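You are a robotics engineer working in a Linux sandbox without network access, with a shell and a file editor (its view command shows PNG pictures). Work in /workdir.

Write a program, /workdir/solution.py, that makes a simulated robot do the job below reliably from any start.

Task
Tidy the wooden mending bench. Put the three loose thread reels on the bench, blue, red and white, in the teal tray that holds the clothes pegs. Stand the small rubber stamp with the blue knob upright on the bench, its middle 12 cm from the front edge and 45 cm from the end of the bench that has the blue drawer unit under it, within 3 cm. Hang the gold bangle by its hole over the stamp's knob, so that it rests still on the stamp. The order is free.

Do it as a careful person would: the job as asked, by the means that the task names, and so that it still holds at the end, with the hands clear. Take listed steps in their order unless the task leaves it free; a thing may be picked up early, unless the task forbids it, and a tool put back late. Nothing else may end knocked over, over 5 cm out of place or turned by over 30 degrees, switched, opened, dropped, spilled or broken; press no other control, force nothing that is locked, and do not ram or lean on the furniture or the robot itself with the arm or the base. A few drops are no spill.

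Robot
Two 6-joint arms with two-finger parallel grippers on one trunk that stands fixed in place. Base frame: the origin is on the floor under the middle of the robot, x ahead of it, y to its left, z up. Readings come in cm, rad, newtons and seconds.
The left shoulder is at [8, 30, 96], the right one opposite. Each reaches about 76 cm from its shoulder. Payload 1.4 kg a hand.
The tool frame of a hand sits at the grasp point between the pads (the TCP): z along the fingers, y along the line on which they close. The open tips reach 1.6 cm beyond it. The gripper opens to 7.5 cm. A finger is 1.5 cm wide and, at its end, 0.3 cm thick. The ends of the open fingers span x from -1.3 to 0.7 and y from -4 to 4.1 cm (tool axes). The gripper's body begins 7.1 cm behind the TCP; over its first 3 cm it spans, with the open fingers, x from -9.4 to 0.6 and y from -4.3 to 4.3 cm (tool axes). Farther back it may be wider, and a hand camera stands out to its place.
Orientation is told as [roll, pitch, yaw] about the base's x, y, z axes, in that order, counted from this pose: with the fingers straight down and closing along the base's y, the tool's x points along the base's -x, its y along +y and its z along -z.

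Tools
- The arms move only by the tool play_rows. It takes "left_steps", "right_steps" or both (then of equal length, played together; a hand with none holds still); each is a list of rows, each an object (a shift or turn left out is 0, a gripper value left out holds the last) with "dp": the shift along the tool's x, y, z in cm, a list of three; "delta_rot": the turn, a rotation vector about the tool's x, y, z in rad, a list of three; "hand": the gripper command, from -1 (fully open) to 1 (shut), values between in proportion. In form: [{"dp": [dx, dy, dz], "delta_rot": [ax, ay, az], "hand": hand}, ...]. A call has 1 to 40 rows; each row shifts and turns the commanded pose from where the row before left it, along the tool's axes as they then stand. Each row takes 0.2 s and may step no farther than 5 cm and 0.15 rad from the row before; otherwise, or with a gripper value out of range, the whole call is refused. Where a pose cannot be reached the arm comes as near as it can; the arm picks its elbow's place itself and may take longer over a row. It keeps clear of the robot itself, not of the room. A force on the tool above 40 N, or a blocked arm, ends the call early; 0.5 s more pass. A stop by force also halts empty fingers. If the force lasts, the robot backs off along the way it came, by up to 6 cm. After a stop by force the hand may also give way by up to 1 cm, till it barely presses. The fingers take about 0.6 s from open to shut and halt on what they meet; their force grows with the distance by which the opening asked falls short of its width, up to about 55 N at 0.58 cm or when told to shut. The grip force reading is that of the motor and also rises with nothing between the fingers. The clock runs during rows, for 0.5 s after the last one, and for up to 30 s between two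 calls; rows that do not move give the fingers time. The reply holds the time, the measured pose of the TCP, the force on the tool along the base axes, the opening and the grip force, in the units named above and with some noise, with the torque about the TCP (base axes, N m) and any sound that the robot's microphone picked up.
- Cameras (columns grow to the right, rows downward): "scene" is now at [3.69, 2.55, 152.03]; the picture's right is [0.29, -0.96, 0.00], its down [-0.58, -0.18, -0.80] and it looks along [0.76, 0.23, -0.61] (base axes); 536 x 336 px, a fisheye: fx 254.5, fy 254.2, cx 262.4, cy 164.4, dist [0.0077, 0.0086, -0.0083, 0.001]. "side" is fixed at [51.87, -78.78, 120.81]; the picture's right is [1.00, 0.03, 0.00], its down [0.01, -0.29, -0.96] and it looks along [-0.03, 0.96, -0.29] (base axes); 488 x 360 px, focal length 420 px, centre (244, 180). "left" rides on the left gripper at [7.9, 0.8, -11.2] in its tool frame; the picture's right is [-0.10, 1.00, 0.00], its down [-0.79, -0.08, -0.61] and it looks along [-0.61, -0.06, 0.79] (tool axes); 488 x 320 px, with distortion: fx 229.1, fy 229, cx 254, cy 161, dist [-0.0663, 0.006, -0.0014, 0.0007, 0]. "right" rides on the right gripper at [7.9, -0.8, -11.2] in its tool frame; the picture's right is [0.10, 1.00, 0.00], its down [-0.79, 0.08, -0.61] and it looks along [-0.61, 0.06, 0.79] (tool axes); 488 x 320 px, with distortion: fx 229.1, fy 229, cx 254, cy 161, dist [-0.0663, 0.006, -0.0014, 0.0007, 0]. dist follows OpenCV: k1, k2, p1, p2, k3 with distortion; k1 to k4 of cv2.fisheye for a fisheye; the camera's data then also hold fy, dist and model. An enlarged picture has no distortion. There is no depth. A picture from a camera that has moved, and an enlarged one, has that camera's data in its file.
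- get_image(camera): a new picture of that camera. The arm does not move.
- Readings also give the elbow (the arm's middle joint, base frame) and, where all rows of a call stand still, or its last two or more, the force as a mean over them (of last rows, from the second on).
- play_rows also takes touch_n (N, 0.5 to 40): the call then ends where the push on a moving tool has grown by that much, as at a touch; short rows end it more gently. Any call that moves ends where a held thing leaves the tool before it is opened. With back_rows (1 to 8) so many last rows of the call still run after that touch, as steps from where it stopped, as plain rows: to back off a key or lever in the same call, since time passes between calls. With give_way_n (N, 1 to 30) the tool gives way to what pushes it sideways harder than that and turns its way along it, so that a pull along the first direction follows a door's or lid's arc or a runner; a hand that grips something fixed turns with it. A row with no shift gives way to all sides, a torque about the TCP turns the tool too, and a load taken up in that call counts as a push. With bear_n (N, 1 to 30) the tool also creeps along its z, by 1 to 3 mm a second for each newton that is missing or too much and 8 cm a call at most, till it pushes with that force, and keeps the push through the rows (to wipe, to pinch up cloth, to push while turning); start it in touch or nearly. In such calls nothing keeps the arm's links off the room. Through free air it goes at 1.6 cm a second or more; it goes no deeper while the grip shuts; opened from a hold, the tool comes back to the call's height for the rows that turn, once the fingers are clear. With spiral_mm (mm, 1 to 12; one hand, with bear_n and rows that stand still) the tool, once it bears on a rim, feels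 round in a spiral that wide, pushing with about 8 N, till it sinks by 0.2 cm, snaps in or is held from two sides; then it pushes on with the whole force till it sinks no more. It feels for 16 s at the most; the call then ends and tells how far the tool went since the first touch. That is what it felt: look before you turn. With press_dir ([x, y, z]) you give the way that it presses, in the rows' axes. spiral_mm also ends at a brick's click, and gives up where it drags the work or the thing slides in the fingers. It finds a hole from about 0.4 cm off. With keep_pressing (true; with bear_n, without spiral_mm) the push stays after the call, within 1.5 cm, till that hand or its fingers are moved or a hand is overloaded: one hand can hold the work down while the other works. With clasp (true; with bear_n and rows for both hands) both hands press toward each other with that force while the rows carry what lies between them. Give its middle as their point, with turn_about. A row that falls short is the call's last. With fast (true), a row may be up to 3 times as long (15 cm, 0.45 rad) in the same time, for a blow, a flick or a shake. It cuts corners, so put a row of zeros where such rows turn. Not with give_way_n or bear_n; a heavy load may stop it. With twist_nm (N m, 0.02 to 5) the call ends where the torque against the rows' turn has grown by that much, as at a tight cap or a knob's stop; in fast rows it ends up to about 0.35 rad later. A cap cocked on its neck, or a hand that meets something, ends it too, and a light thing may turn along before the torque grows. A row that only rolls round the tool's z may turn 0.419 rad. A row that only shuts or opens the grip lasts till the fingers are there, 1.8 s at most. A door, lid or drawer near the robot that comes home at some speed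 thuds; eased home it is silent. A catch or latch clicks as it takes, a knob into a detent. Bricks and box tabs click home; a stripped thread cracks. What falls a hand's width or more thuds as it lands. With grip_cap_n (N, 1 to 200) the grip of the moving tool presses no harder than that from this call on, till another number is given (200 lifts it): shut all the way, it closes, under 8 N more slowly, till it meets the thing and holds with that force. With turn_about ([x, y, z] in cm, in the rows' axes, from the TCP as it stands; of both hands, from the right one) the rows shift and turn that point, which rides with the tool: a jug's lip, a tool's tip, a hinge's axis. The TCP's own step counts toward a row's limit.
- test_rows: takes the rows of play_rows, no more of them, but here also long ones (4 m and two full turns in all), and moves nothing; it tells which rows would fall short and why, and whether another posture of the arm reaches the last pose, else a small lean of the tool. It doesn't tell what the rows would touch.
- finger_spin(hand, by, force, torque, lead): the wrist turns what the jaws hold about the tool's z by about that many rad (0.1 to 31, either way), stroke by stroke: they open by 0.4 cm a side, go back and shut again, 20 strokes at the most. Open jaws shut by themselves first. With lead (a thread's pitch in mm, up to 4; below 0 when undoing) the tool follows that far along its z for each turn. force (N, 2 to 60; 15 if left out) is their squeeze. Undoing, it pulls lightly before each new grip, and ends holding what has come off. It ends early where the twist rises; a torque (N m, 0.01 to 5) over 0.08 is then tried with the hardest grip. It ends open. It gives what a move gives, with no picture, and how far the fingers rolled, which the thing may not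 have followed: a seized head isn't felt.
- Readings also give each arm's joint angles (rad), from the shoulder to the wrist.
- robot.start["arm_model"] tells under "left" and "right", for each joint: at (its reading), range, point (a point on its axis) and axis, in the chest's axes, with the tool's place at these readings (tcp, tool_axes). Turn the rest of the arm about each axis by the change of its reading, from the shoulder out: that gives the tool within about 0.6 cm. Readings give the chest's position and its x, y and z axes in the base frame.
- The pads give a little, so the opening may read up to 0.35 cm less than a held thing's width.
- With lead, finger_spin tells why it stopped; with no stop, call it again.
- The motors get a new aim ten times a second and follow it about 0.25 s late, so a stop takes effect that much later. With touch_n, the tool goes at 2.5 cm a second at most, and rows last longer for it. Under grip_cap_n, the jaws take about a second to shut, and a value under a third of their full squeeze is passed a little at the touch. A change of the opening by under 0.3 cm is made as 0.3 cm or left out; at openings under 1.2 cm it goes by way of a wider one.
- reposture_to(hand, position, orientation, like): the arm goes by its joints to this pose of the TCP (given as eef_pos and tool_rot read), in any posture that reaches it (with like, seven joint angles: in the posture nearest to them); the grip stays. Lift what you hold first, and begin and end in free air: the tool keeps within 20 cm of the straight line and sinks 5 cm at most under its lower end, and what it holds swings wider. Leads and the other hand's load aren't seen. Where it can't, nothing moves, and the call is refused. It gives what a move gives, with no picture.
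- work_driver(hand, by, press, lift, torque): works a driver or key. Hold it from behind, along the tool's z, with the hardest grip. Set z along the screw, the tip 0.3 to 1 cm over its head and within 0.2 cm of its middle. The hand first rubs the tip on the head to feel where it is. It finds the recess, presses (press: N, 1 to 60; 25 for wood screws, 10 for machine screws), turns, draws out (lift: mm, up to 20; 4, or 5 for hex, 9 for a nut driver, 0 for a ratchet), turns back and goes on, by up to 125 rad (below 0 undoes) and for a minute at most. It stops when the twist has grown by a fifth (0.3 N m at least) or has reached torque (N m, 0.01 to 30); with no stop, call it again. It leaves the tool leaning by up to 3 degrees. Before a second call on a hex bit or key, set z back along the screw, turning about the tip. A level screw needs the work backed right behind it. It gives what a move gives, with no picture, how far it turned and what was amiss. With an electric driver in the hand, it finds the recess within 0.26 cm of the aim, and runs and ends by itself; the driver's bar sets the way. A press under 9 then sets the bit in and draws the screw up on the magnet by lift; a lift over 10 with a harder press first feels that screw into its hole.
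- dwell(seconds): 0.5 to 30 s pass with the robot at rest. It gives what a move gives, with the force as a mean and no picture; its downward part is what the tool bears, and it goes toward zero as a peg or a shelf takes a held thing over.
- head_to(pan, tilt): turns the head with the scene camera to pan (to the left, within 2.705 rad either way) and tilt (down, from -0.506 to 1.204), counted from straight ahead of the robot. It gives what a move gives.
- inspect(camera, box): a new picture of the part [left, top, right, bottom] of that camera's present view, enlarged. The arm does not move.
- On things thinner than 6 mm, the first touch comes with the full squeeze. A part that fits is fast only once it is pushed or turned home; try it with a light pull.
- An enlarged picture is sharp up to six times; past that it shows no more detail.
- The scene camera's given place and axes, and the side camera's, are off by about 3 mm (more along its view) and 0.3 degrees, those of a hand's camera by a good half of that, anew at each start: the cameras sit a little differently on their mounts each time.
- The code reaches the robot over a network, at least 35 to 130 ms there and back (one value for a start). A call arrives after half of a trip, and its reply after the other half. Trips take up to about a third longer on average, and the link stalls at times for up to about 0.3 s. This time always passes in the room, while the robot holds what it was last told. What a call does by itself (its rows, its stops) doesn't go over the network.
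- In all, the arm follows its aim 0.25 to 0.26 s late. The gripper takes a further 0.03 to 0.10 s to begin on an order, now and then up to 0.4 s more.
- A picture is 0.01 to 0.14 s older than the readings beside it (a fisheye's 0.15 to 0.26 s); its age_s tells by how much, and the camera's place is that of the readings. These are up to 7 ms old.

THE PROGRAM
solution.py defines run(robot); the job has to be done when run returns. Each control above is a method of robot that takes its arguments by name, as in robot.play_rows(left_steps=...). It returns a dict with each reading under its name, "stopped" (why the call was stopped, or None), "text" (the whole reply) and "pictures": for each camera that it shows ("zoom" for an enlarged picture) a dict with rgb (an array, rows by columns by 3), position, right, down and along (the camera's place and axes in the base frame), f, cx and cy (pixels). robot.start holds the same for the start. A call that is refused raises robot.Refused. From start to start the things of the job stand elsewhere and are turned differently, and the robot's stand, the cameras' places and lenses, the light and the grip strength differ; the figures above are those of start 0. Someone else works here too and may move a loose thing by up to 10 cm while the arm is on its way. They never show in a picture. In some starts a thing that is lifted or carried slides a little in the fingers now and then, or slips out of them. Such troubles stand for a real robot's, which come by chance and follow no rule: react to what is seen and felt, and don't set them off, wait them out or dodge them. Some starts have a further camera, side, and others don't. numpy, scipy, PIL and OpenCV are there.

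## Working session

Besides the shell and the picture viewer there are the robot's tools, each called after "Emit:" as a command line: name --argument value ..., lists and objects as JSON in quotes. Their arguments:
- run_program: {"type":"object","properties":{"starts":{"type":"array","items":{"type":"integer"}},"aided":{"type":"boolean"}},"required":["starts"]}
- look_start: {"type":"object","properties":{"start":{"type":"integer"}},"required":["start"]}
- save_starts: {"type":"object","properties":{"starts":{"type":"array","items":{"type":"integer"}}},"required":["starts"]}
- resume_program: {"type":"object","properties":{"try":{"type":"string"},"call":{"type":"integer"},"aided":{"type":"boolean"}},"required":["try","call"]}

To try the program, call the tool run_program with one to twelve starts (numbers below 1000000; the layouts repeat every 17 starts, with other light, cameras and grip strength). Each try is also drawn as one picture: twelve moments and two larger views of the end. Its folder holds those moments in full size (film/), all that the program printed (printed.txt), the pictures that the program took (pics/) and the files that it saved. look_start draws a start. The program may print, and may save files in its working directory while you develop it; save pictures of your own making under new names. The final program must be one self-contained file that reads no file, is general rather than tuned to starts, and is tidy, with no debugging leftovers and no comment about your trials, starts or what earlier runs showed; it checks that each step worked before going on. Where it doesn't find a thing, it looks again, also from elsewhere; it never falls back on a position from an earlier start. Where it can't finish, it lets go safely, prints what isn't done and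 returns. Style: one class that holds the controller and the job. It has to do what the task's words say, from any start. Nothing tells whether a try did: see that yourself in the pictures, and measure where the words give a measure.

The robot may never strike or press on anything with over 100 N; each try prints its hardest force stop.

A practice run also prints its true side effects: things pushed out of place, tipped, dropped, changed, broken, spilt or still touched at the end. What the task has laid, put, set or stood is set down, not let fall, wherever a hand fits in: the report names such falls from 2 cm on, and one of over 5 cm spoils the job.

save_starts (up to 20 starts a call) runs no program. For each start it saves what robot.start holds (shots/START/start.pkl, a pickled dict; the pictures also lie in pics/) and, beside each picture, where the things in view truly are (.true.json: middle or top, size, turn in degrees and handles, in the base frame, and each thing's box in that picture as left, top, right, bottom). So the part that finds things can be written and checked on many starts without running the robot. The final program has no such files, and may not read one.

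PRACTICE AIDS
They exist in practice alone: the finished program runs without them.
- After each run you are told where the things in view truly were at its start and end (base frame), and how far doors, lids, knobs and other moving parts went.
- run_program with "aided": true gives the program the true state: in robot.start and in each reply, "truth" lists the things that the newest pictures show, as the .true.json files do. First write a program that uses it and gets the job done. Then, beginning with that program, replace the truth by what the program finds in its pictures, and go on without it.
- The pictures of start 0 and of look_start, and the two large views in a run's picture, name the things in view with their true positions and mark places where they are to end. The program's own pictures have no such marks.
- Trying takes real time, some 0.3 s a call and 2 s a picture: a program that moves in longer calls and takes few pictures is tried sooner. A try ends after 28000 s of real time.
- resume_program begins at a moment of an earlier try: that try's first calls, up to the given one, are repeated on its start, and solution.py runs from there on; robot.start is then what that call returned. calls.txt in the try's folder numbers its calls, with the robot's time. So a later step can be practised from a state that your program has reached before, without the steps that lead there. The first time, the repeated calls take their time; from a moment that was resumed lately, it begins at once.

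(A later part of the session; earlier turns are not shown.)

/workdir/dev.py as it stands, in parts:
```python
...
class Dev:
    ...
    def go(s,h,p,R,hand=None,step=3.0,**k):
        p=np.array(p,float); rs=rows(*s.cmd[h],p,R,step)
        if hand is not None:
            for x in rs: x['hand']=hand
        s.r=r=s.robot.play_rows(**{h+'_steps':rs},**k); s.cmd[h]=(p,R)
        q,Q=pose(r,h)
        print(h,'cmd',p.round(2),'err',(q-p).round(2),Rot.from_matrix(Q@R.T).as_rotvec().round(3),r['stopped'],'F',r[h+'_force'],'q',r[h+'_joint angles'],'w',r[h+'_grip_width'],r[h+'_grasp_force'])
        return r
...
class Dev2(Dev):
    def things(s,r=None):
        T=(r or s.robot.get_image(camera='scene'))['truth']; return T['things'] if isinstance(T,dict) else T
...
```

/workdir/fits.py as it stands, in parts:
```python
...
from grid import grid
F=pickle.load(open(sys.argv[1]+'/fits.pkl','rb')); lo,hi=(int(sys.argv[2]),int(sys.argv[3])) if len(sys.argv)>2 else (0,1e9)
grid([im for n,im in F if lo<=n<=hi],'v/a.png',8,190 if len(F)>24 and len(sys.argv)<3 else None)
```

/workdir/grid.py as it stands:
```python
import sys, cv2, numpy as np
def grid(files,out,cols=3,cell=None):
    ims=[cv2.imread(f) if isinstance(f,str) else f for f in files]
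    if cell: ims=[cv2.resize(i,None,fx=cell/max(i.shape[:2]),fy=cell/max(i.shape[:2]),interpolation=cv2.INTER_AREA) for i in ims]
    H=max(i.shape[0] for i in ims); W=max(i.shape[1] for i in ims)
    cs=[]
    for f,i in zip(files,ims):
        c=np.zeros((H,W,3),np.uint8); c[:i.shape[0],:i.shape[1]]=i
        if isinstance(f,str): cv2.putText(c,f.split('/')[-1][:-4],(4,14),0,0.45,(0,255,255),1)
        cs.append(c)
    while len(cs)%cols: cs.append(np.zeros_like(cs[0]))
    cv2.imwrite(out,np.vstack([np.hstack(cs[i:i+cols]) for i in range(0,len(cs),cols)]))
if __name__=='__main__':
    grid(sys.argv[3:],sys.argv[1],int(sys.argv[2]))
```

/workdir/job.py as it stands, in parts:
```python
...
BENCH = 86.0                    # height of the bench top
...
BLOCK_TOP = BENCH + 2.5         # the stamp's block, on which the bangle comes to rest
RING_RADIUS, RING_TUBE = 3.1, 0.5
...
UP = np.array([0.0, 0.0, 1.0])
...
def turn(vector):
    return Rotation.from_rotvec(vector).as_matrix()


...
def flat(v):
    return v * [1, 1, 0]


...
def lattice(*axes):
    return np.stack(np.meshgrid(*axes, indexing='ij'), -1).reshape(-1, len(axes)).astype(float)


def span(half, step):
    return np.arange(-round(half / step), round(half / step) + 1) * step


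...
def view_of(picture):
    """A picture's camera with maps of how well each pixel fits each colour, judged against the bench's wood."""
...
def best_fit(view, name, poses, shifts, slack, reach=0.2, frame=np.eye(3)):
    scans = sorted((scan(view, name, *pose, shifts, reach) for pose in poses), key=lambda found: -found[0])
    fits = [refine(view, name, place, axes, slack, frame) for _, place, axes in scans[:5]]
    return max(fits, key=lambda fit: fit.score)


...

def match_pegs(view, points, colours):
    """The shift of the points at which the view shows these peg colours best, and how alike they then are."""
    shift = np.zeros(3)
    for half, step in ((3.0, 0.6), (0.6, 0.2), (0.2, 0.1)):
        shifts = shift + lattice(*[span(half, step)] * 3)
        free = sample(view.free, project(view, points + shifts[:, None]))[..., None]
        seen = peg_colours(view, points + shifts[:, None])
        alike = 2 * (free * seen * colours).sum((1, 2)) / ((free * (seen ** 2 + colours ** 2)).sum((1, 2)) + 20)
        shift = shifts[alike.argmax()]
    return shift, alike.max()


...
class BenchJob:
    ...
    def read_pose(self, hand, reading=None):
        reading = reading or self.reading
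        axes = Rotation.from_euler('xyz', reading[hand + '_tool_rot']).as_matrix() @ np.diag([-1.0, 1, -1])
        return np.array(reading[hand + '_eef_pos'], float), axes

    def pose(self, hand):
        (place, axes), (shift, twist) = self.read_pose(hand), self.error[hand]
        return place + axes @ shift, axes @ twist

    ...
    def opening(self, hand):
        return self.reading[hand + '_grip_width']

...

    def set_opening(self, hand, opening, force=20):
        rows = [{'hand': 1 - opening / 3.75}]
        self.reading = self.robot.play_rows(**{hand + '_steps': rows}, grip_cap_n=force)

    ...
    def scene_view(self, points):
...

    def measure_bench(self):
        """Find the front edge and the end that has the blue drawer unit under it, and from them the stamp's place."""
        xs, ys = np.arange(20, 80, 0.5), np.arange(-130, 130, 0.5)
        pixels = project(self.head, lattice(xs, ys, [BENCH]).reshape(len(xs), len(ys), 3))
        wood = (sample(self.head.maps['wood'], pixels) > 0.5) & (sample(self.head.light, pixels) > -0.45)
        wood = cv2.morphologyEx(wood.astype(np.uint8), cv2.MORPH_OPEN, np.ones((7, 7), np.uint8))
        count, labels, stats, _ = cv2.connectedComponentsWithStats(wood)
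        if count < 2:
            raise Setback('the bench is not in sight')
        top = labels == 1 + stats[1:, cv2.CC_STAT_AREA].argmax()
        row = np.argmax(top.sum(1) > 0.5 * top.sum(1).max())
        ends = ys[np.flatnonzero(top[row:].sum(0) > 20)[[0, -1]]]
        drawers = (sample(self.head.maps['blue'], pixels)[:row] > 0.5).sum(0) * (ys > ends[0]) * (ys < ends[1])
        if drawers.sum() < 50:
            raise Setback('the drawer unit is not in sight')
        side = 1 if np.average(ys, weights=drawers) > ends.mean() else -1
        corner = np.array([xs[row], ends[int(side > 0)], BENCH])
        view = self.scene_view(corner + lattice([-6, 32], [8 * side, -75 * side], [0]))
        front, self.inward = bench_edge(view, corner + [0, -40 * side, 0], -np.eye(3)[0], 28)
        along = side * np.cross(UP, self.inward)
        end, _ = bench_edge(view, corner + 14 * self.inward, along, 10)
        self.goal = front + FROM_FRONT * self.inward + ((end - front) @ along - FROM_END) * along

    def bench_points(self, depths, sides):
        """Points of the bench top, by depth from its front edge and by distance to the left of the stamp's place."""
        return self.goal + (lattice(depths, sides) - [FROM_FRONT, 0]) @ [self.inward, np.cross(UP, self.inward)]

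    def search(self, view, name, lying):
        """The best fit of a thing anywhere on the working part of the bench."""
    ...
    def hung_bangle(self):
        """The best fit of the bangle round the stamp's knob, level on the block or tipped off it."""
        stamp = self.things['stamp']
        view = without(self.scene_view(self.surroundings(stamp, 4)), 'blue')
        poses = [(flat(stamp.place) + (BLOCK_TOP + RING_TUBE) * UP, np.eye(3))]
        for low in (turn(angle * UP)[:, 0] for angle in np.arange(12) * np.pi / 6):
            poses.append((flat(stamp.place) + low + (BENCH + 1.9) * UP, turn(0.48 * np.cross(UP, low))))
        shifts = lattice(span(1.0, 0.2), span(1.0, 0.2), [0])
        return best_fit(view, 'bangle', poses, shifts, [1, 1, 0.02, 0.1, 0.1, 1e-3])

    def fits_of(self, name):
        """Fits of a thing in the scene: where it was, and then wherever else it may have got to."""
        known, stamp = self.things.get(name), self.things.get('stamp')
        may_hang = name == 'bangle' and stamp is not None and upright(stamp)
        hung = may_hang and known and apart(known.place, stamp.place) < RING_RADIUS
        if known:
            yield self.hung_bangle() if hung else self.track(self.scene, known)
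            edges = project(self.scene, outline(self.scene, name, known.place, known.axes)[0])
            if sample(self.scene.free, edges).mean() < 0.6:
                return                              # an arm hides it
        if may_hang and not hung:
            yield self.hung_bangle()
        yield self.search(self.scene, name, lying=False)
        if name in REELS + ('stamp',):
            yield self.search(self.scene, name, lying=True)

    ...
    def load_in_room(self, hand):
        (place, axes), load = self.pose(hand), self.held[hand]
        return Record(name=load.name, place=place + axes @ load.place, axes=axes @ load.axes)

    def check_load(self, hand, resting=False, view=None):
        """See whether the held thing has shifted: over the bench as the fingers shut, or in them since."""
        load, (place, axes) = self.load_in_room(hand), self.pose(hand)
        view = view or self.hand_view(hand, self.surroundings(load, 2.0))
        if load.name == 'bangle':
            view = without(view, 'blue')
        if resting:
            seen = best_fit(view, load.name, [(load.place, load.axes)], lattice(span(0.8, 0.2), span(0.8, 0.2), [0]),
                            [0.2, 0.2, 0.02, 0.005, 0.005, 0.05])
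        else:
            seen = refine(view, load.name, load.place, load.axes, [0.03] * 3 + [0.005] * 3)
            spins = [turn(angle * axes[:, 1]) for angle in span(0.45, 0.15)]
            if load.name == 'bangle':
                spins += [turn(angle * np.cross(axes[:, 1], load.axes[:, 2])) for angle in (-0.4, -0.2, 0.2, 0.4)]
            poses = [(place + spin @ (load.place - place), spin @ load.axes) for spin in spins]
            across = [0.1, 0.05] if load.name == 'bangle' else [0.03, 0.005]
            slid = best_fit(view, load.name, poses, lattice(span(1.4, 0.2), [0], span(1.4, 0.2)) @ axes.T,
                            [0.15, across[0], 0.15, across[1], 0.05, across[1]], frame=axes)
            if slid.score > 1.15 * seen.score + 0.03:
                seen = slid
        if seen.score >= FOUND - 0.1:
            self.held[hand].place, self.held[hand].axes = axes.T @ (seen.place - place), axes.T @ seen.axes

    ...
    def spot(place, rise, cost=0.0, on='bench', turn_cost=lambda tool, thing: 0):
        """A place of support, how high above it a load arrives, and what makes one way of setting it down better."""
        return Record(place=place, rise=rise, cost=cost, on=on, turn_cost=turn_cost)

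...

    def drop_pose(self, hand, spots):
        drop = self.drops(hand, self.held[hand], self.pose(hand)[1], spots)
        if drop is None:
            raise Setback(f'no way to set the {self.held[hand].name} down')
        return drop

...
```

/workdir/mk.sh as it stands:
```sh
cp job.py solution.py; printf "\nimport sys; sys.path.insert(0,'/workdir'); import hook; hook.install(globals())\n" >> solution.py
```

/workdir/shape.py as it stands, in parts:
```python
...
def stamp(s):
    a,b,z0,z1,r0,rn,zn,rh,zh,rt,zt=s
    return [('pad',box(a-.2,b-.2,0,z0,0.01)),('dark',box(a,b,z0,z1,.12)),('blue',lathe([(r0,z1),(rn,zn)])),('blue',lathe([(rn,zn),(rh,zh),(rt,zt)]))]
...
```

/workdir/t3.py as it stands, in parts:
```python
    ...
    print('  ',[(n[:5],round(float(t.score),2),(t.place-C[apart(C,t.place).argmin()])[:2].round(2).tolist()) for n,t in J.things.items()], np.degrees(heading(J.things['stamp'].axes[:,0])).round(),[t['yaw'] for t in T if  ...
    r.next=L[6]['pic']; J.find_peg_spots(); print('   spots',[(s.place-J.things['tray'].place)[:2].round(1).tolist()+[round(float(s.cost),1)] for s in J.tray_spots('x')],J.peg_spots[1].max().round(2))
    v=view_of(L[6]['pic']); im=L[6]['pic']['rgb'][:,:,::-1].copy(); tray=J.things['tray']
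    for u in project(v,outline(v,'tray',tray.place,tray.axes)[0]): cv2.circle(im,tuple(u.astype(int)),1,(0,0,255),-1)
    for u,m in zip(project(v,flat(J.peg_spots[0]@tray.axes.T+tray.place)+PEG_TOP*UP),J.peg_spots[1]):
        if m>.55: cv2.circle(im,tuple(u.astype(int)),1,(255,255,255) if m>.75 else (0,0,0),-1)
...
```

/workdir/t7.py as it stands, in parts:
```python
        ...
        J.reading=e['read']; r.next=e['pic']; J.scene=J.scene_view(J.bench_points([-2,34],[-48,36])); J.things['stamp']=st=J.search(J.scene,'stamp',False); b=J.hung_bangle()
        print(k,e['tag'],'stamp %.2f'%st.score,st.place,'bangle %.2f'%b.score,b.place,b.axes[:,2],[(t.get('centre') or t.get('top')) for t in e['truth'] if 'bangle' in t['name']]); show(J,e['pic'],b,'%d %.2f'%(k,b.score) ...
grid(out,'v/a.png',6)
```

View /workdir/v/a.png

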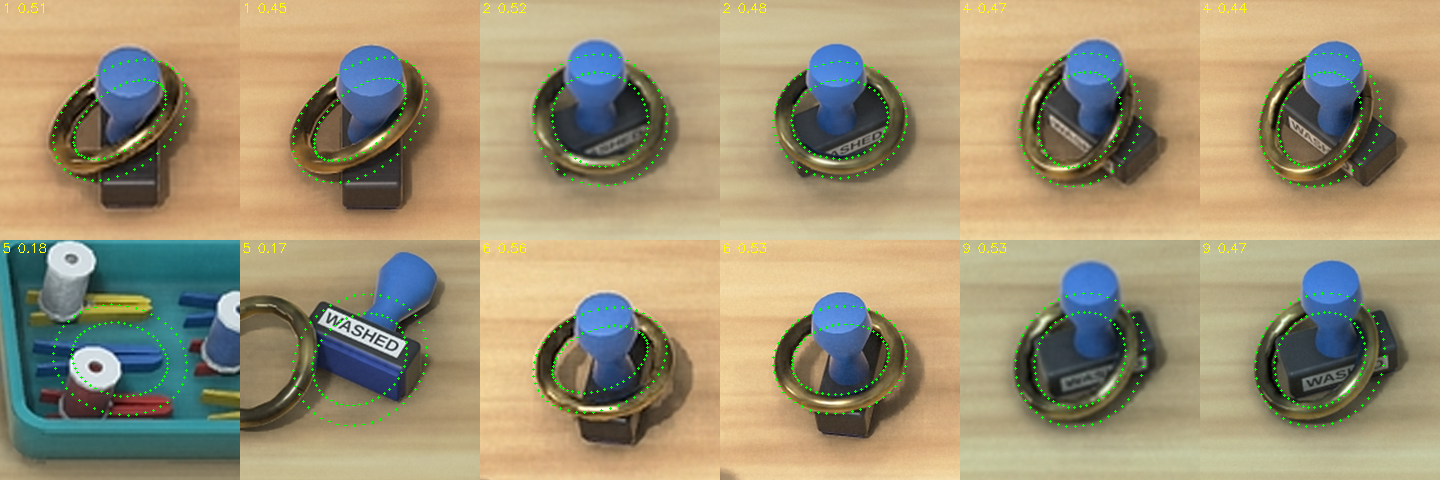

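```bash
cd /workdir && python - <<'E'
s=open('job.py').read()
def rep(a,b,n=1):
    global s
    assert s.count(a)==n,(s.count(a),a)
    s=s.replace(a,b)
i=s.index("        poses = [(flat(stamp.place) + (BLOCK_TOP"); j=s.index("    def fits_of")
s=s[:i]+'''        foot, shifts = flat(stamp.place) + BENCH * UP, lattice(span(1.0, 0.2), span(1.0, 0.2), [0])
        level = best_fit(view, 'bangle', [(flat(foot) + (BLOCK_TOP + RING_TUBE) * UP, np.eye(3))], shifts,
                         [1, 1, 0.01, 0.005, 0.005, 1e-3])
        lows = [turn(angle * UP)[:, 0] for angle in np.arange(12) * np.pi / 6]
        poses = [(foot + low + (0.5 + 3 * tilt) * UP, turn(tilt * np.cross(UP, low))) for low in lows for tilt in (0.45, 0.62)]
        tipped = best_fit(view, 'bangle', poses, shifts, [0.3, 0.3, 0.01, 0.01, 0.01, 1e-3])
        self.dbg = level.score, tipped.score
        return level if level.score > 0.85 * tipped.score else tipped

'''+s[j:]
rep("        shift = shifts[alike.argmax()]\n    return shift, alike.max()","        best = np.argmax(alike - 0.012 * (shifts ** 2).sum(1))\n        shift = shifts[best]\n    return shift, alike[best]")
open('job.py','w').write(s)
E
sed -i "s/'bangle %.2f'%b.score/np.array(J.dbg)/" t7.py; python t7.py | grep -v pegs; cat > t8.py <<'E'
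import pickle
from job import *
np.set_printoptions(precision=2,suppress=True,linewidth=200)
class Fake:
    def __init__(s,start): s.start=start; s.next=None
    def inspect(s,**k): return {'pictures':{'zoom':s.next}}
for run,g in(('009_start0',[50.16,4.78,86]),('009_start6',[50,10,86])):
    st,c=pickle.load(open(f'runs/{run}/calls.pkl','rb')); r=Fake(st); J=BenchJob(r); J.goal=np.array(g,float); J.inward=np.array([1.,0,0])
    J.head=view_of([x for x in c if x[0]=='get_image'][-1][2]['pictures']['scene']); J.reading=[x for x in c if x[0]=='dwell'][-1][2]
    for x in [x for x in c if x[0]=='inspect' and x[1]['camera']=='scene'][-3:]:
        r.next=x[2]['pictures']['zoom']; J.scene=J.scene_view(J.bench_points([-2,34],[-48,36])); J.things['stamp']=J.search(J.scene,'stamp',False); b=J.hung_bangle(); print(run,np.array(J.dbg),b.place,b.axes[:,2])
E
python t8.py
```

```text
1 area4 stamp 0.57 [44.92  0.41 89.8 ] [0.3  0.59] [45.95  0.99 88.36] [0.29 0.5  0.81] [[45.3, 1.4, 88.4]]
1 done stamp 0.54 [44.9   0.41 89.8 ] [0.24 0.55] [46.01  1.03 88.36] [0.29 0.5  0.82] [[45.3, 1.4, 88.4]]
2 area4 stamp 0.53 [44.98  0.26 89.8 ] [0.49 0.51] [44.82  0.07 89.  ] [0. 0. 1.] [[45.0, 0.1, 88.9]]
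2 done stamp 0.53 [45.04  0.25 89.8 ] [0.49 0.46] [44.78  0.02 89.  ] [0. 0. 1.] [[45.0, 0.1, 88.9]]
4 area4 stamp 0.55 [44.7   5.48 89.8 ] [0.32 0.5 ] [44.73  6.63 88.36] [-0.29  0.5   0.81] [[45.3, 6.3, 88.4]]
4 done stamp 0.51 [44.71  5.44 89.8 ] [0.28 0.43] [44.8   6.51 88.36] [-0.29  0.5   0.82] [[45.3, 6.3, 88.4]]
5 area4 stamp 0.25 [ 46.91 -18.14  89.8 ] [0.18 0.2 ] [ 48.02 -18.03  89.  ] [-0.  0.  1.] [[49.2, 5.5, 87.9]]
5 done stamp 0.22 [49.73 -2.15 89.8 ] [0.06 0.17] [51.14 -0.99 88.36] [0.5  0.29 0.81] [[49.2, 5.5, 87.9]]
6 area4 stamp 0.65 [49.99  9.96 89.8 ] [0.53 0.49] [50.34 10.37 89.  ] [0. 0. 1.] [[50.3, 10.9, 88.9]]
6 done stamp 0.59 [49.98  9.94 89.8 ] [0.52 0.37] [50.35 10.34 89.  ] [0. 0. 1.] [[50.3, 10.9, 88.9]]
9 area4 stamp 0.57 [50.05  5.73 89.8 ] [0.46 0.51] [48.73  6.19 89.  ] [-0.  0.  1.] [[49.2, 6.6, 87.8]]
9 done stamp 0.54 [50.08  5.72 89.8 ] [0.33 0.44] [49.52  6.5  87.85] [-0.37  0.22  0.9 ] [[49.2, 6.6, 87.8]]
009_start0 [0.47 0.48] [49.51  5.92 89.  ] [-0. -0.  1.]
009_start0 [0.46 0.47] [49.55  5.75 89.  ] [-0. -0.  1.]
009_start0 [0.46 0.48] [49.41  5.83 89.  ] [-0. -0.  1.]
009_start6 [0.47 0.48] [49.02  8.44 89.  ] [-0.  0.  1.]
009_start6 [0.45 0.47] [48.86  8.38 89.  ] [-0.  0.  1.]
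009_start6 [0.46 0.5 ] [48.99  8.4  89.  ] [-0.  0.  1.]
```

```bash
cd /workdir && sed -i '/self.dbg/d; s/level.score > 0.85 \* tipped.score/level.score > 0.87 * tipped.score/' job.py && cat > hook.py <<'E'
# development only: logs calls, pictures and fits
import numpy as np, pickle, time, traceback, cv2, sys
def install(G):
    J=G['BenchJob']; log=open('log.txt','w'); fits=[]; state={'n':0,'fits':[],'view':None}
    np.set_printoptions(precision=2,suppress=True,linewidth=220)
    def say(*a): print(*a,file=log,flush=True)
    def wrap(name,after):
        if not hasattr(J,name): return
        f=getattr(J,name)
        def g(self,*a,**k):
            try: r=f(self,*a,**k)
            except G['Setback'] as e: say('  !!#%d'%state['n'],name,e); raise
            after(self,r,*a,**k); return r
        setattr(J,name,g)
    def played(s,r,hand,aims,step,**k):
        p,R=s.read_pose(hand); R_=s.reading
        extra=[x for x in R_['text'].split('\n') if not x.startswith(('left_','right_','left joints','right joints','che','head','clock','stops so far'))]
        say('    play#%d'%state['n'],hand[0],'true',s.pose(hand)[0],'lag',s.aim[hand][0]-p,'F',R_[hand+'_force'],'w',R_[hand+'_grip_width'],extra or '')
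    wrap('play',played)
    wrap('move',lambda s,r,hand,place,*a,**k:say('     miss',s.pose(hand)[0]-place,'' if r else 'NOT THERE'))
    wrap('set_opening',lambda s,r,hand,w,*a,**k:say('   open#%d'%state['n'],hand[0],round(w,2),'->',s.opening(hand),s.reading[hand+'_grasp_force'],s.pose(hand)[0],s.reading['stopped'] or ''))
    deg=lambda R:np.degrees(G['turn_of'](R))
    def draw(v,t,txt,size=220,grow=1.45):
        u=G['project'](v,G['outline'](v,t.name,t.place,t.axes)[0]); k=size/max(np.ptp(u,axis=0)*grow); o=(u.min(0)+u.max(0))/2-size/2/k
        raw=(v.raw[:,:,::-1]*(.7+.3*v.free[...,None])).astype(np.uint8)
        im=cv2.warpAffine(raw,np.array([[k,0,-k*(o[0]-.5)-.5],[0,k,-k*(o[1]-.5)-.5]]),(size,size),flags=cv2.INTER_CUBIC)
        for q in (u-o)*k: cv2.circle(im,tuple(np.floor(q).astype(int)),1,(0,255,0),-1)
        cv2.putText(im,f'{v.n} {txt}',(2,12),0,.42,(0,255,255),1); fits.append((v.n,im))
    def spy_fit(name):
        f=G[name]
        def g(view,*a,**k):
            t=f(view,*a,**k)
            if sys._getframe(1).f_code.co_name in('sight','check_load','hung_bangle'): state['fits'].append(t); state['view']=view
            return t
        G[name]=g
    spy_fit('best_fit'); spy_fit('refine')
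    def take():
        f=state['fits']; state['fits']=[]; return f,' '.join('%.2f'%t.score for t in f)
    def sighted(s,r,hand,thing,*a,**k):
        f,txt=take(); t=f[-1]; draw(state['view'],t,'see '+txt)
        say('   see#%d'%state['n'],t.name,txt,'' if r else 'FAILED','off',t.place-thing.place,'error',hand[0],s.error[hand][0],deg(s.error[hand][1]))
    wrap('sight',sighted)
    def loaded(s,r,hand,*a,**k):
        f,txt=take(); t=s.load_in_room(hand); draw(state['view'],t,'load '+txt); say('   load#%d'%state['n'],txt,s.held[hand].place,'up',t.axes[:,2])
    wrap('check_load',loaded)
    def hung(s,t):
        f,txt=take(); draw(state['view'],t,'hung '+txt); say('   hung#%d'%state['n'],txt,t.place,t.axes[:,2])
    wrap('hung_bangle',hung)
    mp=G['match_pegs']
    def match_pegs(v,points,colours):
        shift,alike=mp(v,points,colours); im=(v.raw[:,:,::-1]*(.6+.4*v.free[...,None])).astype(np.uint8).copy()
        for q,c in zip(G['project'](v,points+shift),colours):
            if c.max()>.5: cv2.circle(im,tuple(np.clip(q,-999,999).astype(int)),3,(255,255,255),-1)
        im=cv2.resize(im,None,fx=220/max(im.shape),fy=220/max(im.shape),interpolation=cv2.INTER_AREA); cv2.putText(im,f'{v.n} pegs {alike:.2f}',(2,12),0,.42,(0,255,255),1); fits.append((v.n,im))
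        say('   pegs#%d %.2f'%(v.n,alike),shift); return shift,alike
    G['match_pegs']=match_pegs
    wrap('survey',lambda s,r,*a,**k:say('  survey#%d'%state['n'],' '.join(f"{n[:4]}{t.place}{t.score:.2f}{'' if G['upright'](t) else 'L'}" if n in r else f'{n[:4]}?' for n,t in s.things.items())))
    wrap('measure_bench',lambda s,r:say('goal',s.goal,s.inward))
    wrap('plan',lambda s,g,t,sp:say('PLAN#%d'%state['n'],t.name,t.place,g and (g.hand,round(float(g.total),1),'z',g.axes[:,2],g.place)))
    wrap('drop_pose',lambda s,d,*a:say('   drop',d.spot.place,d.place,d.axes[:,2],round(float(d.cost),1)))
    for n in('travel','pick','put'): wrap(n,lambda *a,**k:None)
    vo=G['view_of']
    def view_of(p):
        v=vo(p); v.raw=p['rgb']; v.n=state['n']; return v
    G['view_of']=view_of
    class Spy:
        def __init__(s,r): s._r=r; s.calls=[]
        def __getattr__(s,n):
            f=getattr(s._r,n)
            if not callable(f) or n=='Refused': return f
            def g(**k):
                r=f(**k); state['n']+=1; s.calls.append((n,k,r)); return r
            return g
    def run(robot):
        spy=Spy(robot); t0=time.time()
        try: J(spy).run()
        except Exception: say(traceback.format_exc()); print(traceback.format_exc()[-600:])
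        say('real %.0fs calls %d'%(time.time()-t0,state['n'])); pickle.dump(fits,open('fits.pkl','wb')); pickle.dump((robot.start,spy.calls),open('calls.pkl','wb'))
    G['run']=run
E
sed -i 's/np.array(J.dbg)/b.score/' t7.py t8.py; sh mk.sh; python t3.py 2>&1 | head -3; sed -i "s/J.find_peg_spots()/J.map_pegs()/; s/J.peg_spots\[0\]/J.pegs.spots/g; s/J.peg_spots\[1\]/J.pegs.margins/g" t3.py; python t3.py | grep -E "plan|spots"; df -h /workdir | tail -1
```

```text
1 goal err [ 0.65 -0.26 -0.  ] [ 1.   -0.01  0.  ] 0.1s
  survey 3.2s
   [('tray', 0.52, [0.84, -1.0]), ('stamp', 0.74, [0.75, -0.32]), ('bangl', 0.73, [0.77, -0.25]), ('blue ', 0.61, [0.73, -0.4]), ('red r', 0.57, [0.6, -0.33]), ('white', 0.65, [0.7, -0.26])] 13.0 [-167.0] 89.4
   spots [[-0.3, -1.8, 0.0], [3.3, -1.8, 0.0], [3.3, 3.9, 0.7]] 0.6
   plan blue reel ('right', np.float64(3.5), 'pitch', np.float64(0.45), 'swing', np.float64(-0.2)) 0.5s
   plan red reel ('right', np.float64(2.7), 'pitch', np.float64(0.55), 'swing', np.float64(-0.0)) 1.7s
   plan white reel ('right', np.float64(3.0), 'pitch', np.float64(0.55), 'swing', np.float64(0.0)) 2.5s
   plan stamp ('left', np.float64(2.8), 'pitch', np.float64(0.65), 'swing', np.float64(0.0)) 0.3s
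   spots [[-0.3, -1.8, 0.0], [3.3, -1.8, 0.0], [3.3, 6.3, 0.1]] 0.59
   plan blue reel ('right', np.float64(3.3), 'pitch', np.float64(0.55), 'swing', np.float64(0.0)) 0.8s
   plan red reel ('right', np.float64(3.0), 'pitch', np.float64(0.55), 'swing', np.float64(0.0)) 2.6s
   plan white reel ('right', np.float64(5.3), 'pitch', np.float64(0.35), 'swing', np.float64(0.8)) 1.2s
   plan stamp ('right', np.float64(2.2), 'pitch', np.float64(0.55), 'swing', np.float64(0.0)) 0.3s
   spots [[3.3, 6.3, 0.0], [3.3, -2.1, 0.1], [-0.3, -2.1, 0.3]] 0.58
   plan blue reel ('right', np.float64(4.3), 'pitch', np.float64(0.55), 'swing', np.float64(-0.8)) 1.7s
   plan red reel ('right', np.float64(3.4), 'pitch', np.float64(0.55), 'swing', np.float64(0.0)) 2.1s
   plan white reel ('right', np.float64(3.0), 'pitch', np.float64(0.55), 'swing', np.float64(0.0)) 3.0s
   plan stamp ('left', np.float64(1.9), 'pitch', np.float64(0.55), 'swing', np.float64(0.0)) 0.3s
   spots [[3.3, -2.1, 0.0], [3.3, 6.3, 0.1], [-0.3, -2.1, 0.3]] 0.57
   plan blue reel ('right', np.float64(3.2), 'pitch', np.float64(0.55), 'swing', np.float64(0.0)) 2.5s
   plan red reel ('right', np.float64(3.7), 'pitch', np.float64(0.65), 'swing', np.float64(0.0)) 1.1s
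   plan white reel ('right', np.float64(2.7), 'pitch', np.float64(0.55), 'swing', np.float64(0.0)) 1.6s
   plan stamp ('left', np.float64(2.8), 'pitch', np.float64(0.65), 'swing', np.float64(-0.2)) 0.3s
   spots [[3.3, -2.4, 0.0], [0.0, -2.1, 0.6], [3.3, 5.4, 0.8]] 0.58
   plan blue reel ('right', np.float64(6.4), 'pitch', np.float64(0.65), 'swing', np.float64(-0.0)) 0.4s
   plan red reel ('right', np.float64(3.3), 'pitch', np.float64(0.55), 'swing', np.float64(-0.0)) 2.0s
   plan white reel ('right', np.float64(3.1), 'pitch', np.float64(0.55), 'swing', np.float64(-0.0)) 2.0s
   plan stamp ('left', np.float64(2.9), 'pitch', np.float64(0.55), 'swing', np.float64(-0.0)) 0.4s
   spots [[3.3, -2.1, 0.0], [-0.3, -2.1, 0.1], [3.3, 5.1, 1.2]] 0.6
   plan blue reel ('right', np.float64(7.2), 'pitch', np.float64(0.65), 'swing', np.float64(0.2)) 0.4s
   plan red reel ('right', np.float64(3.1), 'pitch', np.float64(0.55), 'swing', np.float64(0.0)) 2.7s
   plan white reel ('right', np.float64(3.3), 'pitch', np.float64(0.55), 'swing', np.float64(0.0)) 1.7s
   plan stamp ('left', np.float64(2.8), 'pitch', np.float64(0.65), 'swing', np.float64(-0.0)) 0.3s
/dev/vda        252G  1.9G   80G   3% /
```

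Emit:
run_program --starts '[6,7,8,10]'

```text
start 6: the program ran to its end; ended at 242 s after 180 calls; force stops 0; side effects: none; picture: runs/010_start6/film.png
truly, at the start (base frame, cm): thread reel middle [46.4, -1.4, 88.0], turned 73.0 degrees; teal peg tray top [50.0, -17.0, 86.4], turned -90.0 degrees; thread reel middle [39.4, 13.8, 88.0], turned -87.0 degrees; thread reel middle [58.1, -3.8, 88.0], turned -100.0 degrees; self-inking stamp middle [58.7, 12.0, 89.8], turned 179.0 degrees; mending bench top [58.0, -23.0, 86.0], turned -180.0 degrees; bangle middle [50.6, 21.5, 86.5], turned 120.0 degrees; denim pocket middle [51.7, 36.7, 86.1], its own corners [[59.1, 44.0, 86.1], [45.4, 44.4, 86.1], [44.6, 29.7, 86.1], [58.4, 29.3, 86.1]], 100% lying open; peg jaw middle [46.1, -21.8, 86.9], turned to -0.0 degrees (shut 0.0, open 20.0); clothes peg middle [47.1, -21.5, 86.9], turned -90.0 degrees; soap end middle [49.0, -33.0, 86.5], turned -150.0 degrees; peg jaw middle [49.6, -21.8, 86.9], turned to -0.0 degrees (shut 0.0, open 20.0); clothes peg middle [50.6, -21.5, 86.9], turned -90.0 degrees; peg jaw middle [46.1, -12.8, 86.9], turned to -0.0 degrees (shut 0.0, open 20.0); peg tray middle [50.0, -17.0, 88.0], turned -90.0 degrees; clothes peg middle [47.1, -12.5, 86.9], turned -90.0 degrees
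truly, at the end (base frame, cm): thread reel middle [54.0, -11.9, 89.4], turned 46.0 degrees; teal peg tray top [50.0, -17.0, 86.4], turned -90.0 degrees; thread reel middle [50.4, -19.6, 89.4], turned -127.0 degrees; thread reel middle [53.6, -20.9, 89.4], turned -139.0 degrees; self-inking stamp middle [49.3, 9.2, 89.8], turned -140.0 degrees; mending bench top [58.0, -23.0, 86.0], turned -180.0 degrees; bangle middle [49.3, 9.5, 88.9], turned 97.0 degrees; soap end middle [49.0, -39.0, 86.5], turned -90.0 degrees; soap end middle [49.0, -33.0, 86.5], turned -150.0 degrees; peg jaw middle [46.1, -21.8, 86.9], turned to -0.0 degrees (shut 0.0, open 20.0); denim pocket middle [51.7, 36.7, 86.1], its own corners [[59.1, 44.0, 86.1], [45.4, 44.4, 86.1], [44.6, 29.7, 86.1], [58.4, 29.3, 86.1]], 100% lying open; clothes peg middle [47.1, -21.5, 86.9], turned -90.0 degrees; soap end middle [55.0, -39.0, 86.5], turned -120.0 degrees; soap end middle [55.0, -33.0, 86.5], turned -180.0 degrees; peg jaw middle [49.6, -21.8, 86.9], turned to -0.0 degrees (shut 0.0, open 20.0); clothes peg middle [50.6, -21.5, 86.9], turned -90.0 degrees
truly, parts that move: peg jaw turns from 0 (shut) to 20 (open) degrees: -0 at the start, -0 to -0 on the way, -0 at the end; peg jaw turns from 0 (shut) to 20 (open) degrees: -0 at the start, -0 to -0 on the way, -0 at the end; peg jaw turns from 0 (shut) to 20 (open) degrees: -0 at the start, -0 to -0 on the way, -0 at the end; peg jaw turns from 0 (shut) to 20 (open) degrees: -0 at the start, -0 to -0 on the way, -0 at the end; peg jaw turns from 0 (shut) to 20 (open) degrees: -0 at the start, -0 to -0 on the way, -0 at the end; peg jaw turns from 0 (shut) to 20 (open) degrees: -0 at the start, -0 to -0 on the way, -0 at the end; sewing machine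 crank turns from 0 (shut) to 360 (open) degrees: -0 at the start, -0 to -0 on the way, -0 at the end; presser foot slides from 0 (shut) to 27 (open) mm: 0 at the start, 0 to 0 on the way, 0 at the end
setback: no way to take the blue reel
setback: no way to take the blue reel
setback: no way to take the blue reel
setback: no way to take the blue reel
setback: no way to take the blue reel
left: ['blue reel']

start 7: the program ran to its end; ended at 218 s after 156 calls; force stops 0; side effects: none; picture: runs/010_start7/film.png
truly, at the start (base frame, cm): thread reel middle [40.8, -6.4, 88.0], turned 148.0 degrees; teal peg tray top [50.0, -22.0, 86.4], turned -90.0 degrees; thread reel middle [52.8, 3.9, 88.0], turned -169.0 degrees; thread reel middle [53.1, -3.9, 88.0], turned 169.0 degrees; self-inking stamp middle [60.0, -4.0, 89.8], turned -4.0 degrees; mending bench top [58.0, -28.0, 86.0], turned -180.0 degrees; bangle middle [44.2, 15.3, 86.5], turned -121.0 degrees; denim pocket middle [51.7, 31.7, 86.1], its own corners [[59.1, 39.0, 86.1], [45.4, 39.4, 86.1], [44.6, 24.7, 86.1], [58.4, 24.3, 86.1]], 100% lying open; peg jaw middle [46.1, -26.8, 86.9], turned to -0.0 degrees (shut 0.0, open 20.0); clothes peg middle [47.1, -26.5, 86.9], turned -90.0 degrees; peg jaw middle [49.6, -26.8, 86.9], turned to -0.0 degrees (shut 0.0, open 20.0); peg jaw middle [46.1, -17.8, 86.9], turned to -0.0 degrees (shut 0.0, open 20.0); clothes peg middle [50.6, -26.5, 86.9], turned -90.0 degrees; clothes peg middle [47.1, -17.5, 86.9], turned -90.0 degrees; peg tray middle [50.0, -22.0, 88.0], turned -90.0 degrees; peg jaw middle [49.6, -17.8, 86.9], turned to -0.0 degrees (shut 0.0, open 20.0)
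truly, at the end (base frame, cm): thread reel middle [53.3, -24.3, 89.4], turned 120.0 degrees; teal peg tray top [50.0, -22.0, 86.4], turned -90.0 degrees; thread reel middle [51.6, -16.4, 88.4], turned 134.0 degrees; thread reel middle [49.9, -26.9, 89.4], turned 144.0 degrees; self-inking stamp middle [49.1, 4.8, 89.8], turned 44.0 degrees; mending bench top [58.0, -28.0, 86.0], turned -180.0 degrees; bangle middle [49.1, 5.0, 88.9], turned -140.0 degrees; soap end middle [49.0, -44.0, 86.5], turned -90.0 degrees; soap end middle [49.0, -38.0, 86.5], turned -150.0 degrees; peg jaw middle [46.1, -26.8, 86.9], turned to -0.0 degrees (shut 0.0, open 20.0); clothes peg middle [47.1, -26.5, 86.9], turned -90.0 degrees; peg jaw middle [49.6, -26.8, 86.9], turned to -0.0 degrees (shut 0.0, open 20.0); soap end middle [55.0, -44.0, 86.5], turned -120.0 degrees; clothes peg middle [50.6, -26.5, 86.9], turned -90.0 degrees; denim pocket middle [51.7, 31.7, 86.1], its own corners [[59.1, 39.0, 86.1], [45.4, 39.4, 86.1], [44.6, 24.7, 86.1], [58.4, 24.3, 86.1]], 100% lying open; soap end middle [55.0, -38.0, 86.5], turned -180.0 degrees
truly, parts that move: peg jaw turns from 0 (shut) to 20 (open) degrees: -0 at the start, -0 to -0 on the way, -0 at the end; peg jaw turns from 0 (shut) to 20 (open) degrees: -0 at the start, -0 to -0 on the way, -0 at the end; peg jaw turns from 0 (shut) to 20 (open) degrees: -0 at the start, -0 to -0 on the way, -0 at the end; peg jaw turns from 0 (shut) to 20 (open) degrees: -0 at the start, -0 to -0 on the way, -0 at the end; peg jaw turns from 0 (shut) to 20 (open) degrees: -0 at the start, -0 to -0 on the way, -0 at the end; peg jaw turns from 0 (shut) to 20 (open) degrees: -0 at the start, -0 to -0 on the way, -0 at the end; peg jaw turns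 from 0 (shut) to 20 (open) degrees: -0 at the start, -0 to -0 on the way, -0 at the end; peg jaw turns from 0 (shut) to 20 (open) degrees: -0 at the start, -0 to -0 on the way, -0 at the end
left: []

start 8: the program ran to its end; ended at 228 s after 164 calls; force stops 0; side effects: none; picture: runs/010_start8/film.png
truly, at the start (base frame, cm): thread reel middle [42.5, -8.3, 88.0], turned 103.0 degrees; teal peg tray top [45.0, -22.0, 86.4], turned -90.0 degrees; thread reel middle [36.5, -6.2, 88.0], turned -43.0 degrees; thread reel middle [56.4, -4.2, 88.0], turned -46.0 degrees; self-inking stamp middle [56.9, 4.6, 89.8], turned -168.0 degrees; mending bench top [53.0, -28.0, 86.0], turned -180.0 degrees; bangle middle [43.2, 18.0, 86.5], turned 90.0 degrees; denim pocket middle [46.7, 31.7, 86.1], its own corners [[54.1, 39.0, 86.1], [40.4, 39.4, 86.1], [39.6, 24.7, 86.1], [53.4, 24.3, 86.1]], 100% lying open; peg jaw middle [41.1, -26.8, 86.9], turned to -0.0 degrees (shut 0.0, open 20.0); clothes peg middle [42.1, -26.5, 86.9], turned -90.0 degrees; peg jaw middle [44.6, -26.8, 86.9], turned to -0.0 degrees (shut 0.0, open 20.0); clothes peg middle [45.6, -26.5, 86.9], turned -90.0 degrees; soap end middle [44.0, -38.0, 86.5], turned -150.0 degrees; peg jaw middle [41.1, -17.8, 86.9], turned to -0.0 degrees (shut 0.0, open 20.0); peg tray middle [45.0, -22.0, 88.0], turned -90.0 degrees; clothes peg middle [42.1, -17.5, 86.9], turned -90.0 degrees
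truly, at the end (base frame, cm): thread reel middle [47.1, -18.4, 88.4], turned 97.0 degrees; teal peg tray top [45.0, -22.0, 86.4], turned -90.0 degrees; thread reel middle [49.2, -24.2, 89.4], turned -72.0 degrees; thread reel middle [45.2, -24.7, 89.4], turned -63.0 degrees; self-inking stamp middle [45.3, 5.2, 89.8], turned -151.0 degrees; mending bench top [53.0, -28.0, 86.0], turned -180.0 degrees; bangle middle [44.7, 5.6, 88.9], turned 52.0 degrees; soap end middle [44.0, -44.0, 86.5], turned -90.0 degrees; soap end middle [44.0, -38.0, 86.5], turned -150.0 degrees; peg jaw middle [41.1, -26.8, 86.9], turned to -0.0 degrees (shut 0.0, open 20.0); clothes peg middle [42.1, -26.5, 86.9], turned -90.0 degrees; denim pocket middle [46.7, 31.7, 86.1], its own corners [[54.1, 39.0, 86.1], [40.4, 39.4, 86.1], [39.6, 24.7, 86.1], [53.4, 24.3, 86.1]], 100% lying open; soap end middle [50.0, -44.0, 86.5], turned -120.0 degrees; peg jaw middle [44.6, -26.8, 86.9], turned to -0.0 degrees (shut 0.0, open 20.0); soap end middle [50.0, -38.0, 86.5], turned -180.0 degrees; clothes peg middle [45.6, -26.5, 86.9], turned -90.0 degrees
truly, parts that move: peg jaw turns from 0 (shut) to 20 (open) degrees: -0 at the start, -0 to -0 on the way, -0 at the end; peg jaw turns from 0 (shut) to 20 (open) degrees: -0 at the start, -0 to -0 on the way, -0 at the end; peg jaw turns from 0 (shut) to 20 (open) degrees: -0 at the start, -0 to -0 on the way, -0 at the end; peg jaw turns from 0 (shut) to 20 (open) degrees: -0 at the start, -0 to -0 on the way, -0 at the end; peg jaw turns from 0 (shut) to 20 (open) degrees: -0 at the start, -0 to -0 on the way, -0 at the end; peg jaw turns from 0 (shut) to 20 (open) degrees: -0 at the start, -0 to -0 on the way, -0 at the end; peg jaw turns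 from 0 (shut) to 20 (open) degrees: -0 at the start, -0 to -0 on the way, -0 at the end; peg jaw turns from 0 (shut) to 20 (open) degrees: -0 at the start, -0 to -0 on the way, -0 at the end
left: []

start 10: the program ran to its end; ended at 258 s after 192 calls; force stops 0; side effects: none; picture: runs/010_start10/film.png
truly, at the start (base frame, cm): thread reel middle [49.1, 1.0, 88.0], turned 171.0 degrees; teal peg tray top [45.0, -22.0, 86.4], turned -90.0 degrees; thread reel middle [44.4, 4.7, 88.0], turned 153.0 degrees; thread reel middle [61.1, -1.5, 88.0], turned 62.0 degrees; self-inking stamp middle [55.8, 8.5, 89.8], turned -77.0 degrees; mending bench top [53.0, -28.0, 86.0], turned -180.0 degrees; bangle middle [46.2, 15.9, 86.5], turned 84.0 degrees; denim pocket middle [46.7, 31.7, 86.1], its own corners [[54.1, 39.0, 86.1], [40.4, 39.4, 86.1], [39.6, 24.7, 86.1], [53.4, 24.3, 86.1]], 100% lying open; peg jaw middle [41.1, -26.8, 86.9], turned to -0.0 degrees (shut 0.0, open 20.0); clothes peg middle [42.1, -26.5, 86.9], turned -90.0 degrees; peg jaw middle [44.6, -26.8, 86.9], turned to -0.0 degrees (shut 0.0, open 20.0); clothes peg middle [45.6, -26.5, 86.9], turned -90.0 degrees; peg jaw middle [41.1, -17.8, 86.9], turned to -0.0 degrees (shut 0.0, open 20.0); peg tray middle [45.0, -22.0, 88.0], turned -90.0 degrees; clothes peg middle [42.1, -17.5, 86.9], turned -90.0 degrees; peg jaw middle [48.1, -26.8, 86.9], turned to -0.0 degrees (shut 0.0, open 20.0)
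truly, at the end (base frame, cm): thread reel middle [48.4, -16.0, 89.4], turned 153.0 degrees; teal peg tray top [45.0, -22.0, 86.4], turned -90.0 degrees; thread reel middle [44.6, -23.4, 89.4], turned 141.0 degrees; thread reel middle [48.8, -24.3, 89.4], turned 33.0 degrees; self-inking stamp middle [45.4, 4.4, 89.8], turned -99.0 degrees; mending bench top [53.0, -28.0, 86.0], turned -180.0 degrees; bangle middle [45.6, 4.6, 88.9], turned 84.0 degrees; soap end middle [44.0, -44.0, 86.5], turned -90.0 degrees; soap end middle [44.0, -38.0, 86.5], turned -150.0 degrees; peg jaw middle [41.1, -26.8, 86.9], turned to -0.0 degrees (shut 0.0, open 20.0); clothes peg middle [42.1, -26.5, 86.9], turned -90.0 degrees; soap end middle [50.0, -44.0, 86.5], turned -120.0 degrees; denim pocket middle [46.7, 31.7, 86.1], its own corners [[54.1, 39.0, 86.1], [40.4, 39.4, 86.1], [39.6, 24.7, 86.1], [53.4, 24.3, 86.1]], 100% lying open; soap end middle [50.0, -38.0, 86.5], turned -180.0 degrees; peg jaw middle [44.7, -26.8, 86.9], turned to -0.0 degrees (shut 0.0, open 20.0); clothes peg middle [45.7, -26.5, 86.9], turned -90.0 degrees
truly, parts that move: peg jaw turns from 0 (shut) to 20 (open) degrees: -0 at the start, -0 to -0 on the way, -0 at the end; peg jaw turns from 0 (shut) to 20 (open) degrees: -0 at the start, -0 to -0 on the way, -0 at the end; peg jaw turns from 0 (shut) to 20 (open) degrees: -0 at the start, -0 to -0 on the way, -0 at the end; peg jaw turns from 0 (shut) to 20 (open) degrees: -0 at the start, -0 to -0 on the way, -0 at the end; peg jaw turns from 0 (shut) to 20 (open) degrees: -0 at the start, -0 to -0 on the way, -0 at the end; peg jaw turns from 0 (shut) to 20 (open) degrees: -0 at the start, -0 to -0 on the way, -0 at the end; peg jaw turns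 from 0 (shut) to 20 (open) degrees: -0 at the start, -0 to -0 on the way, -0 at the end; sewing machine crank turns from 0 (shut) to 360 (open) degrees: -0 at the start, -0 to -0 on the way, -0 at the end
setback: no way to set the blue reel down
left: []
```

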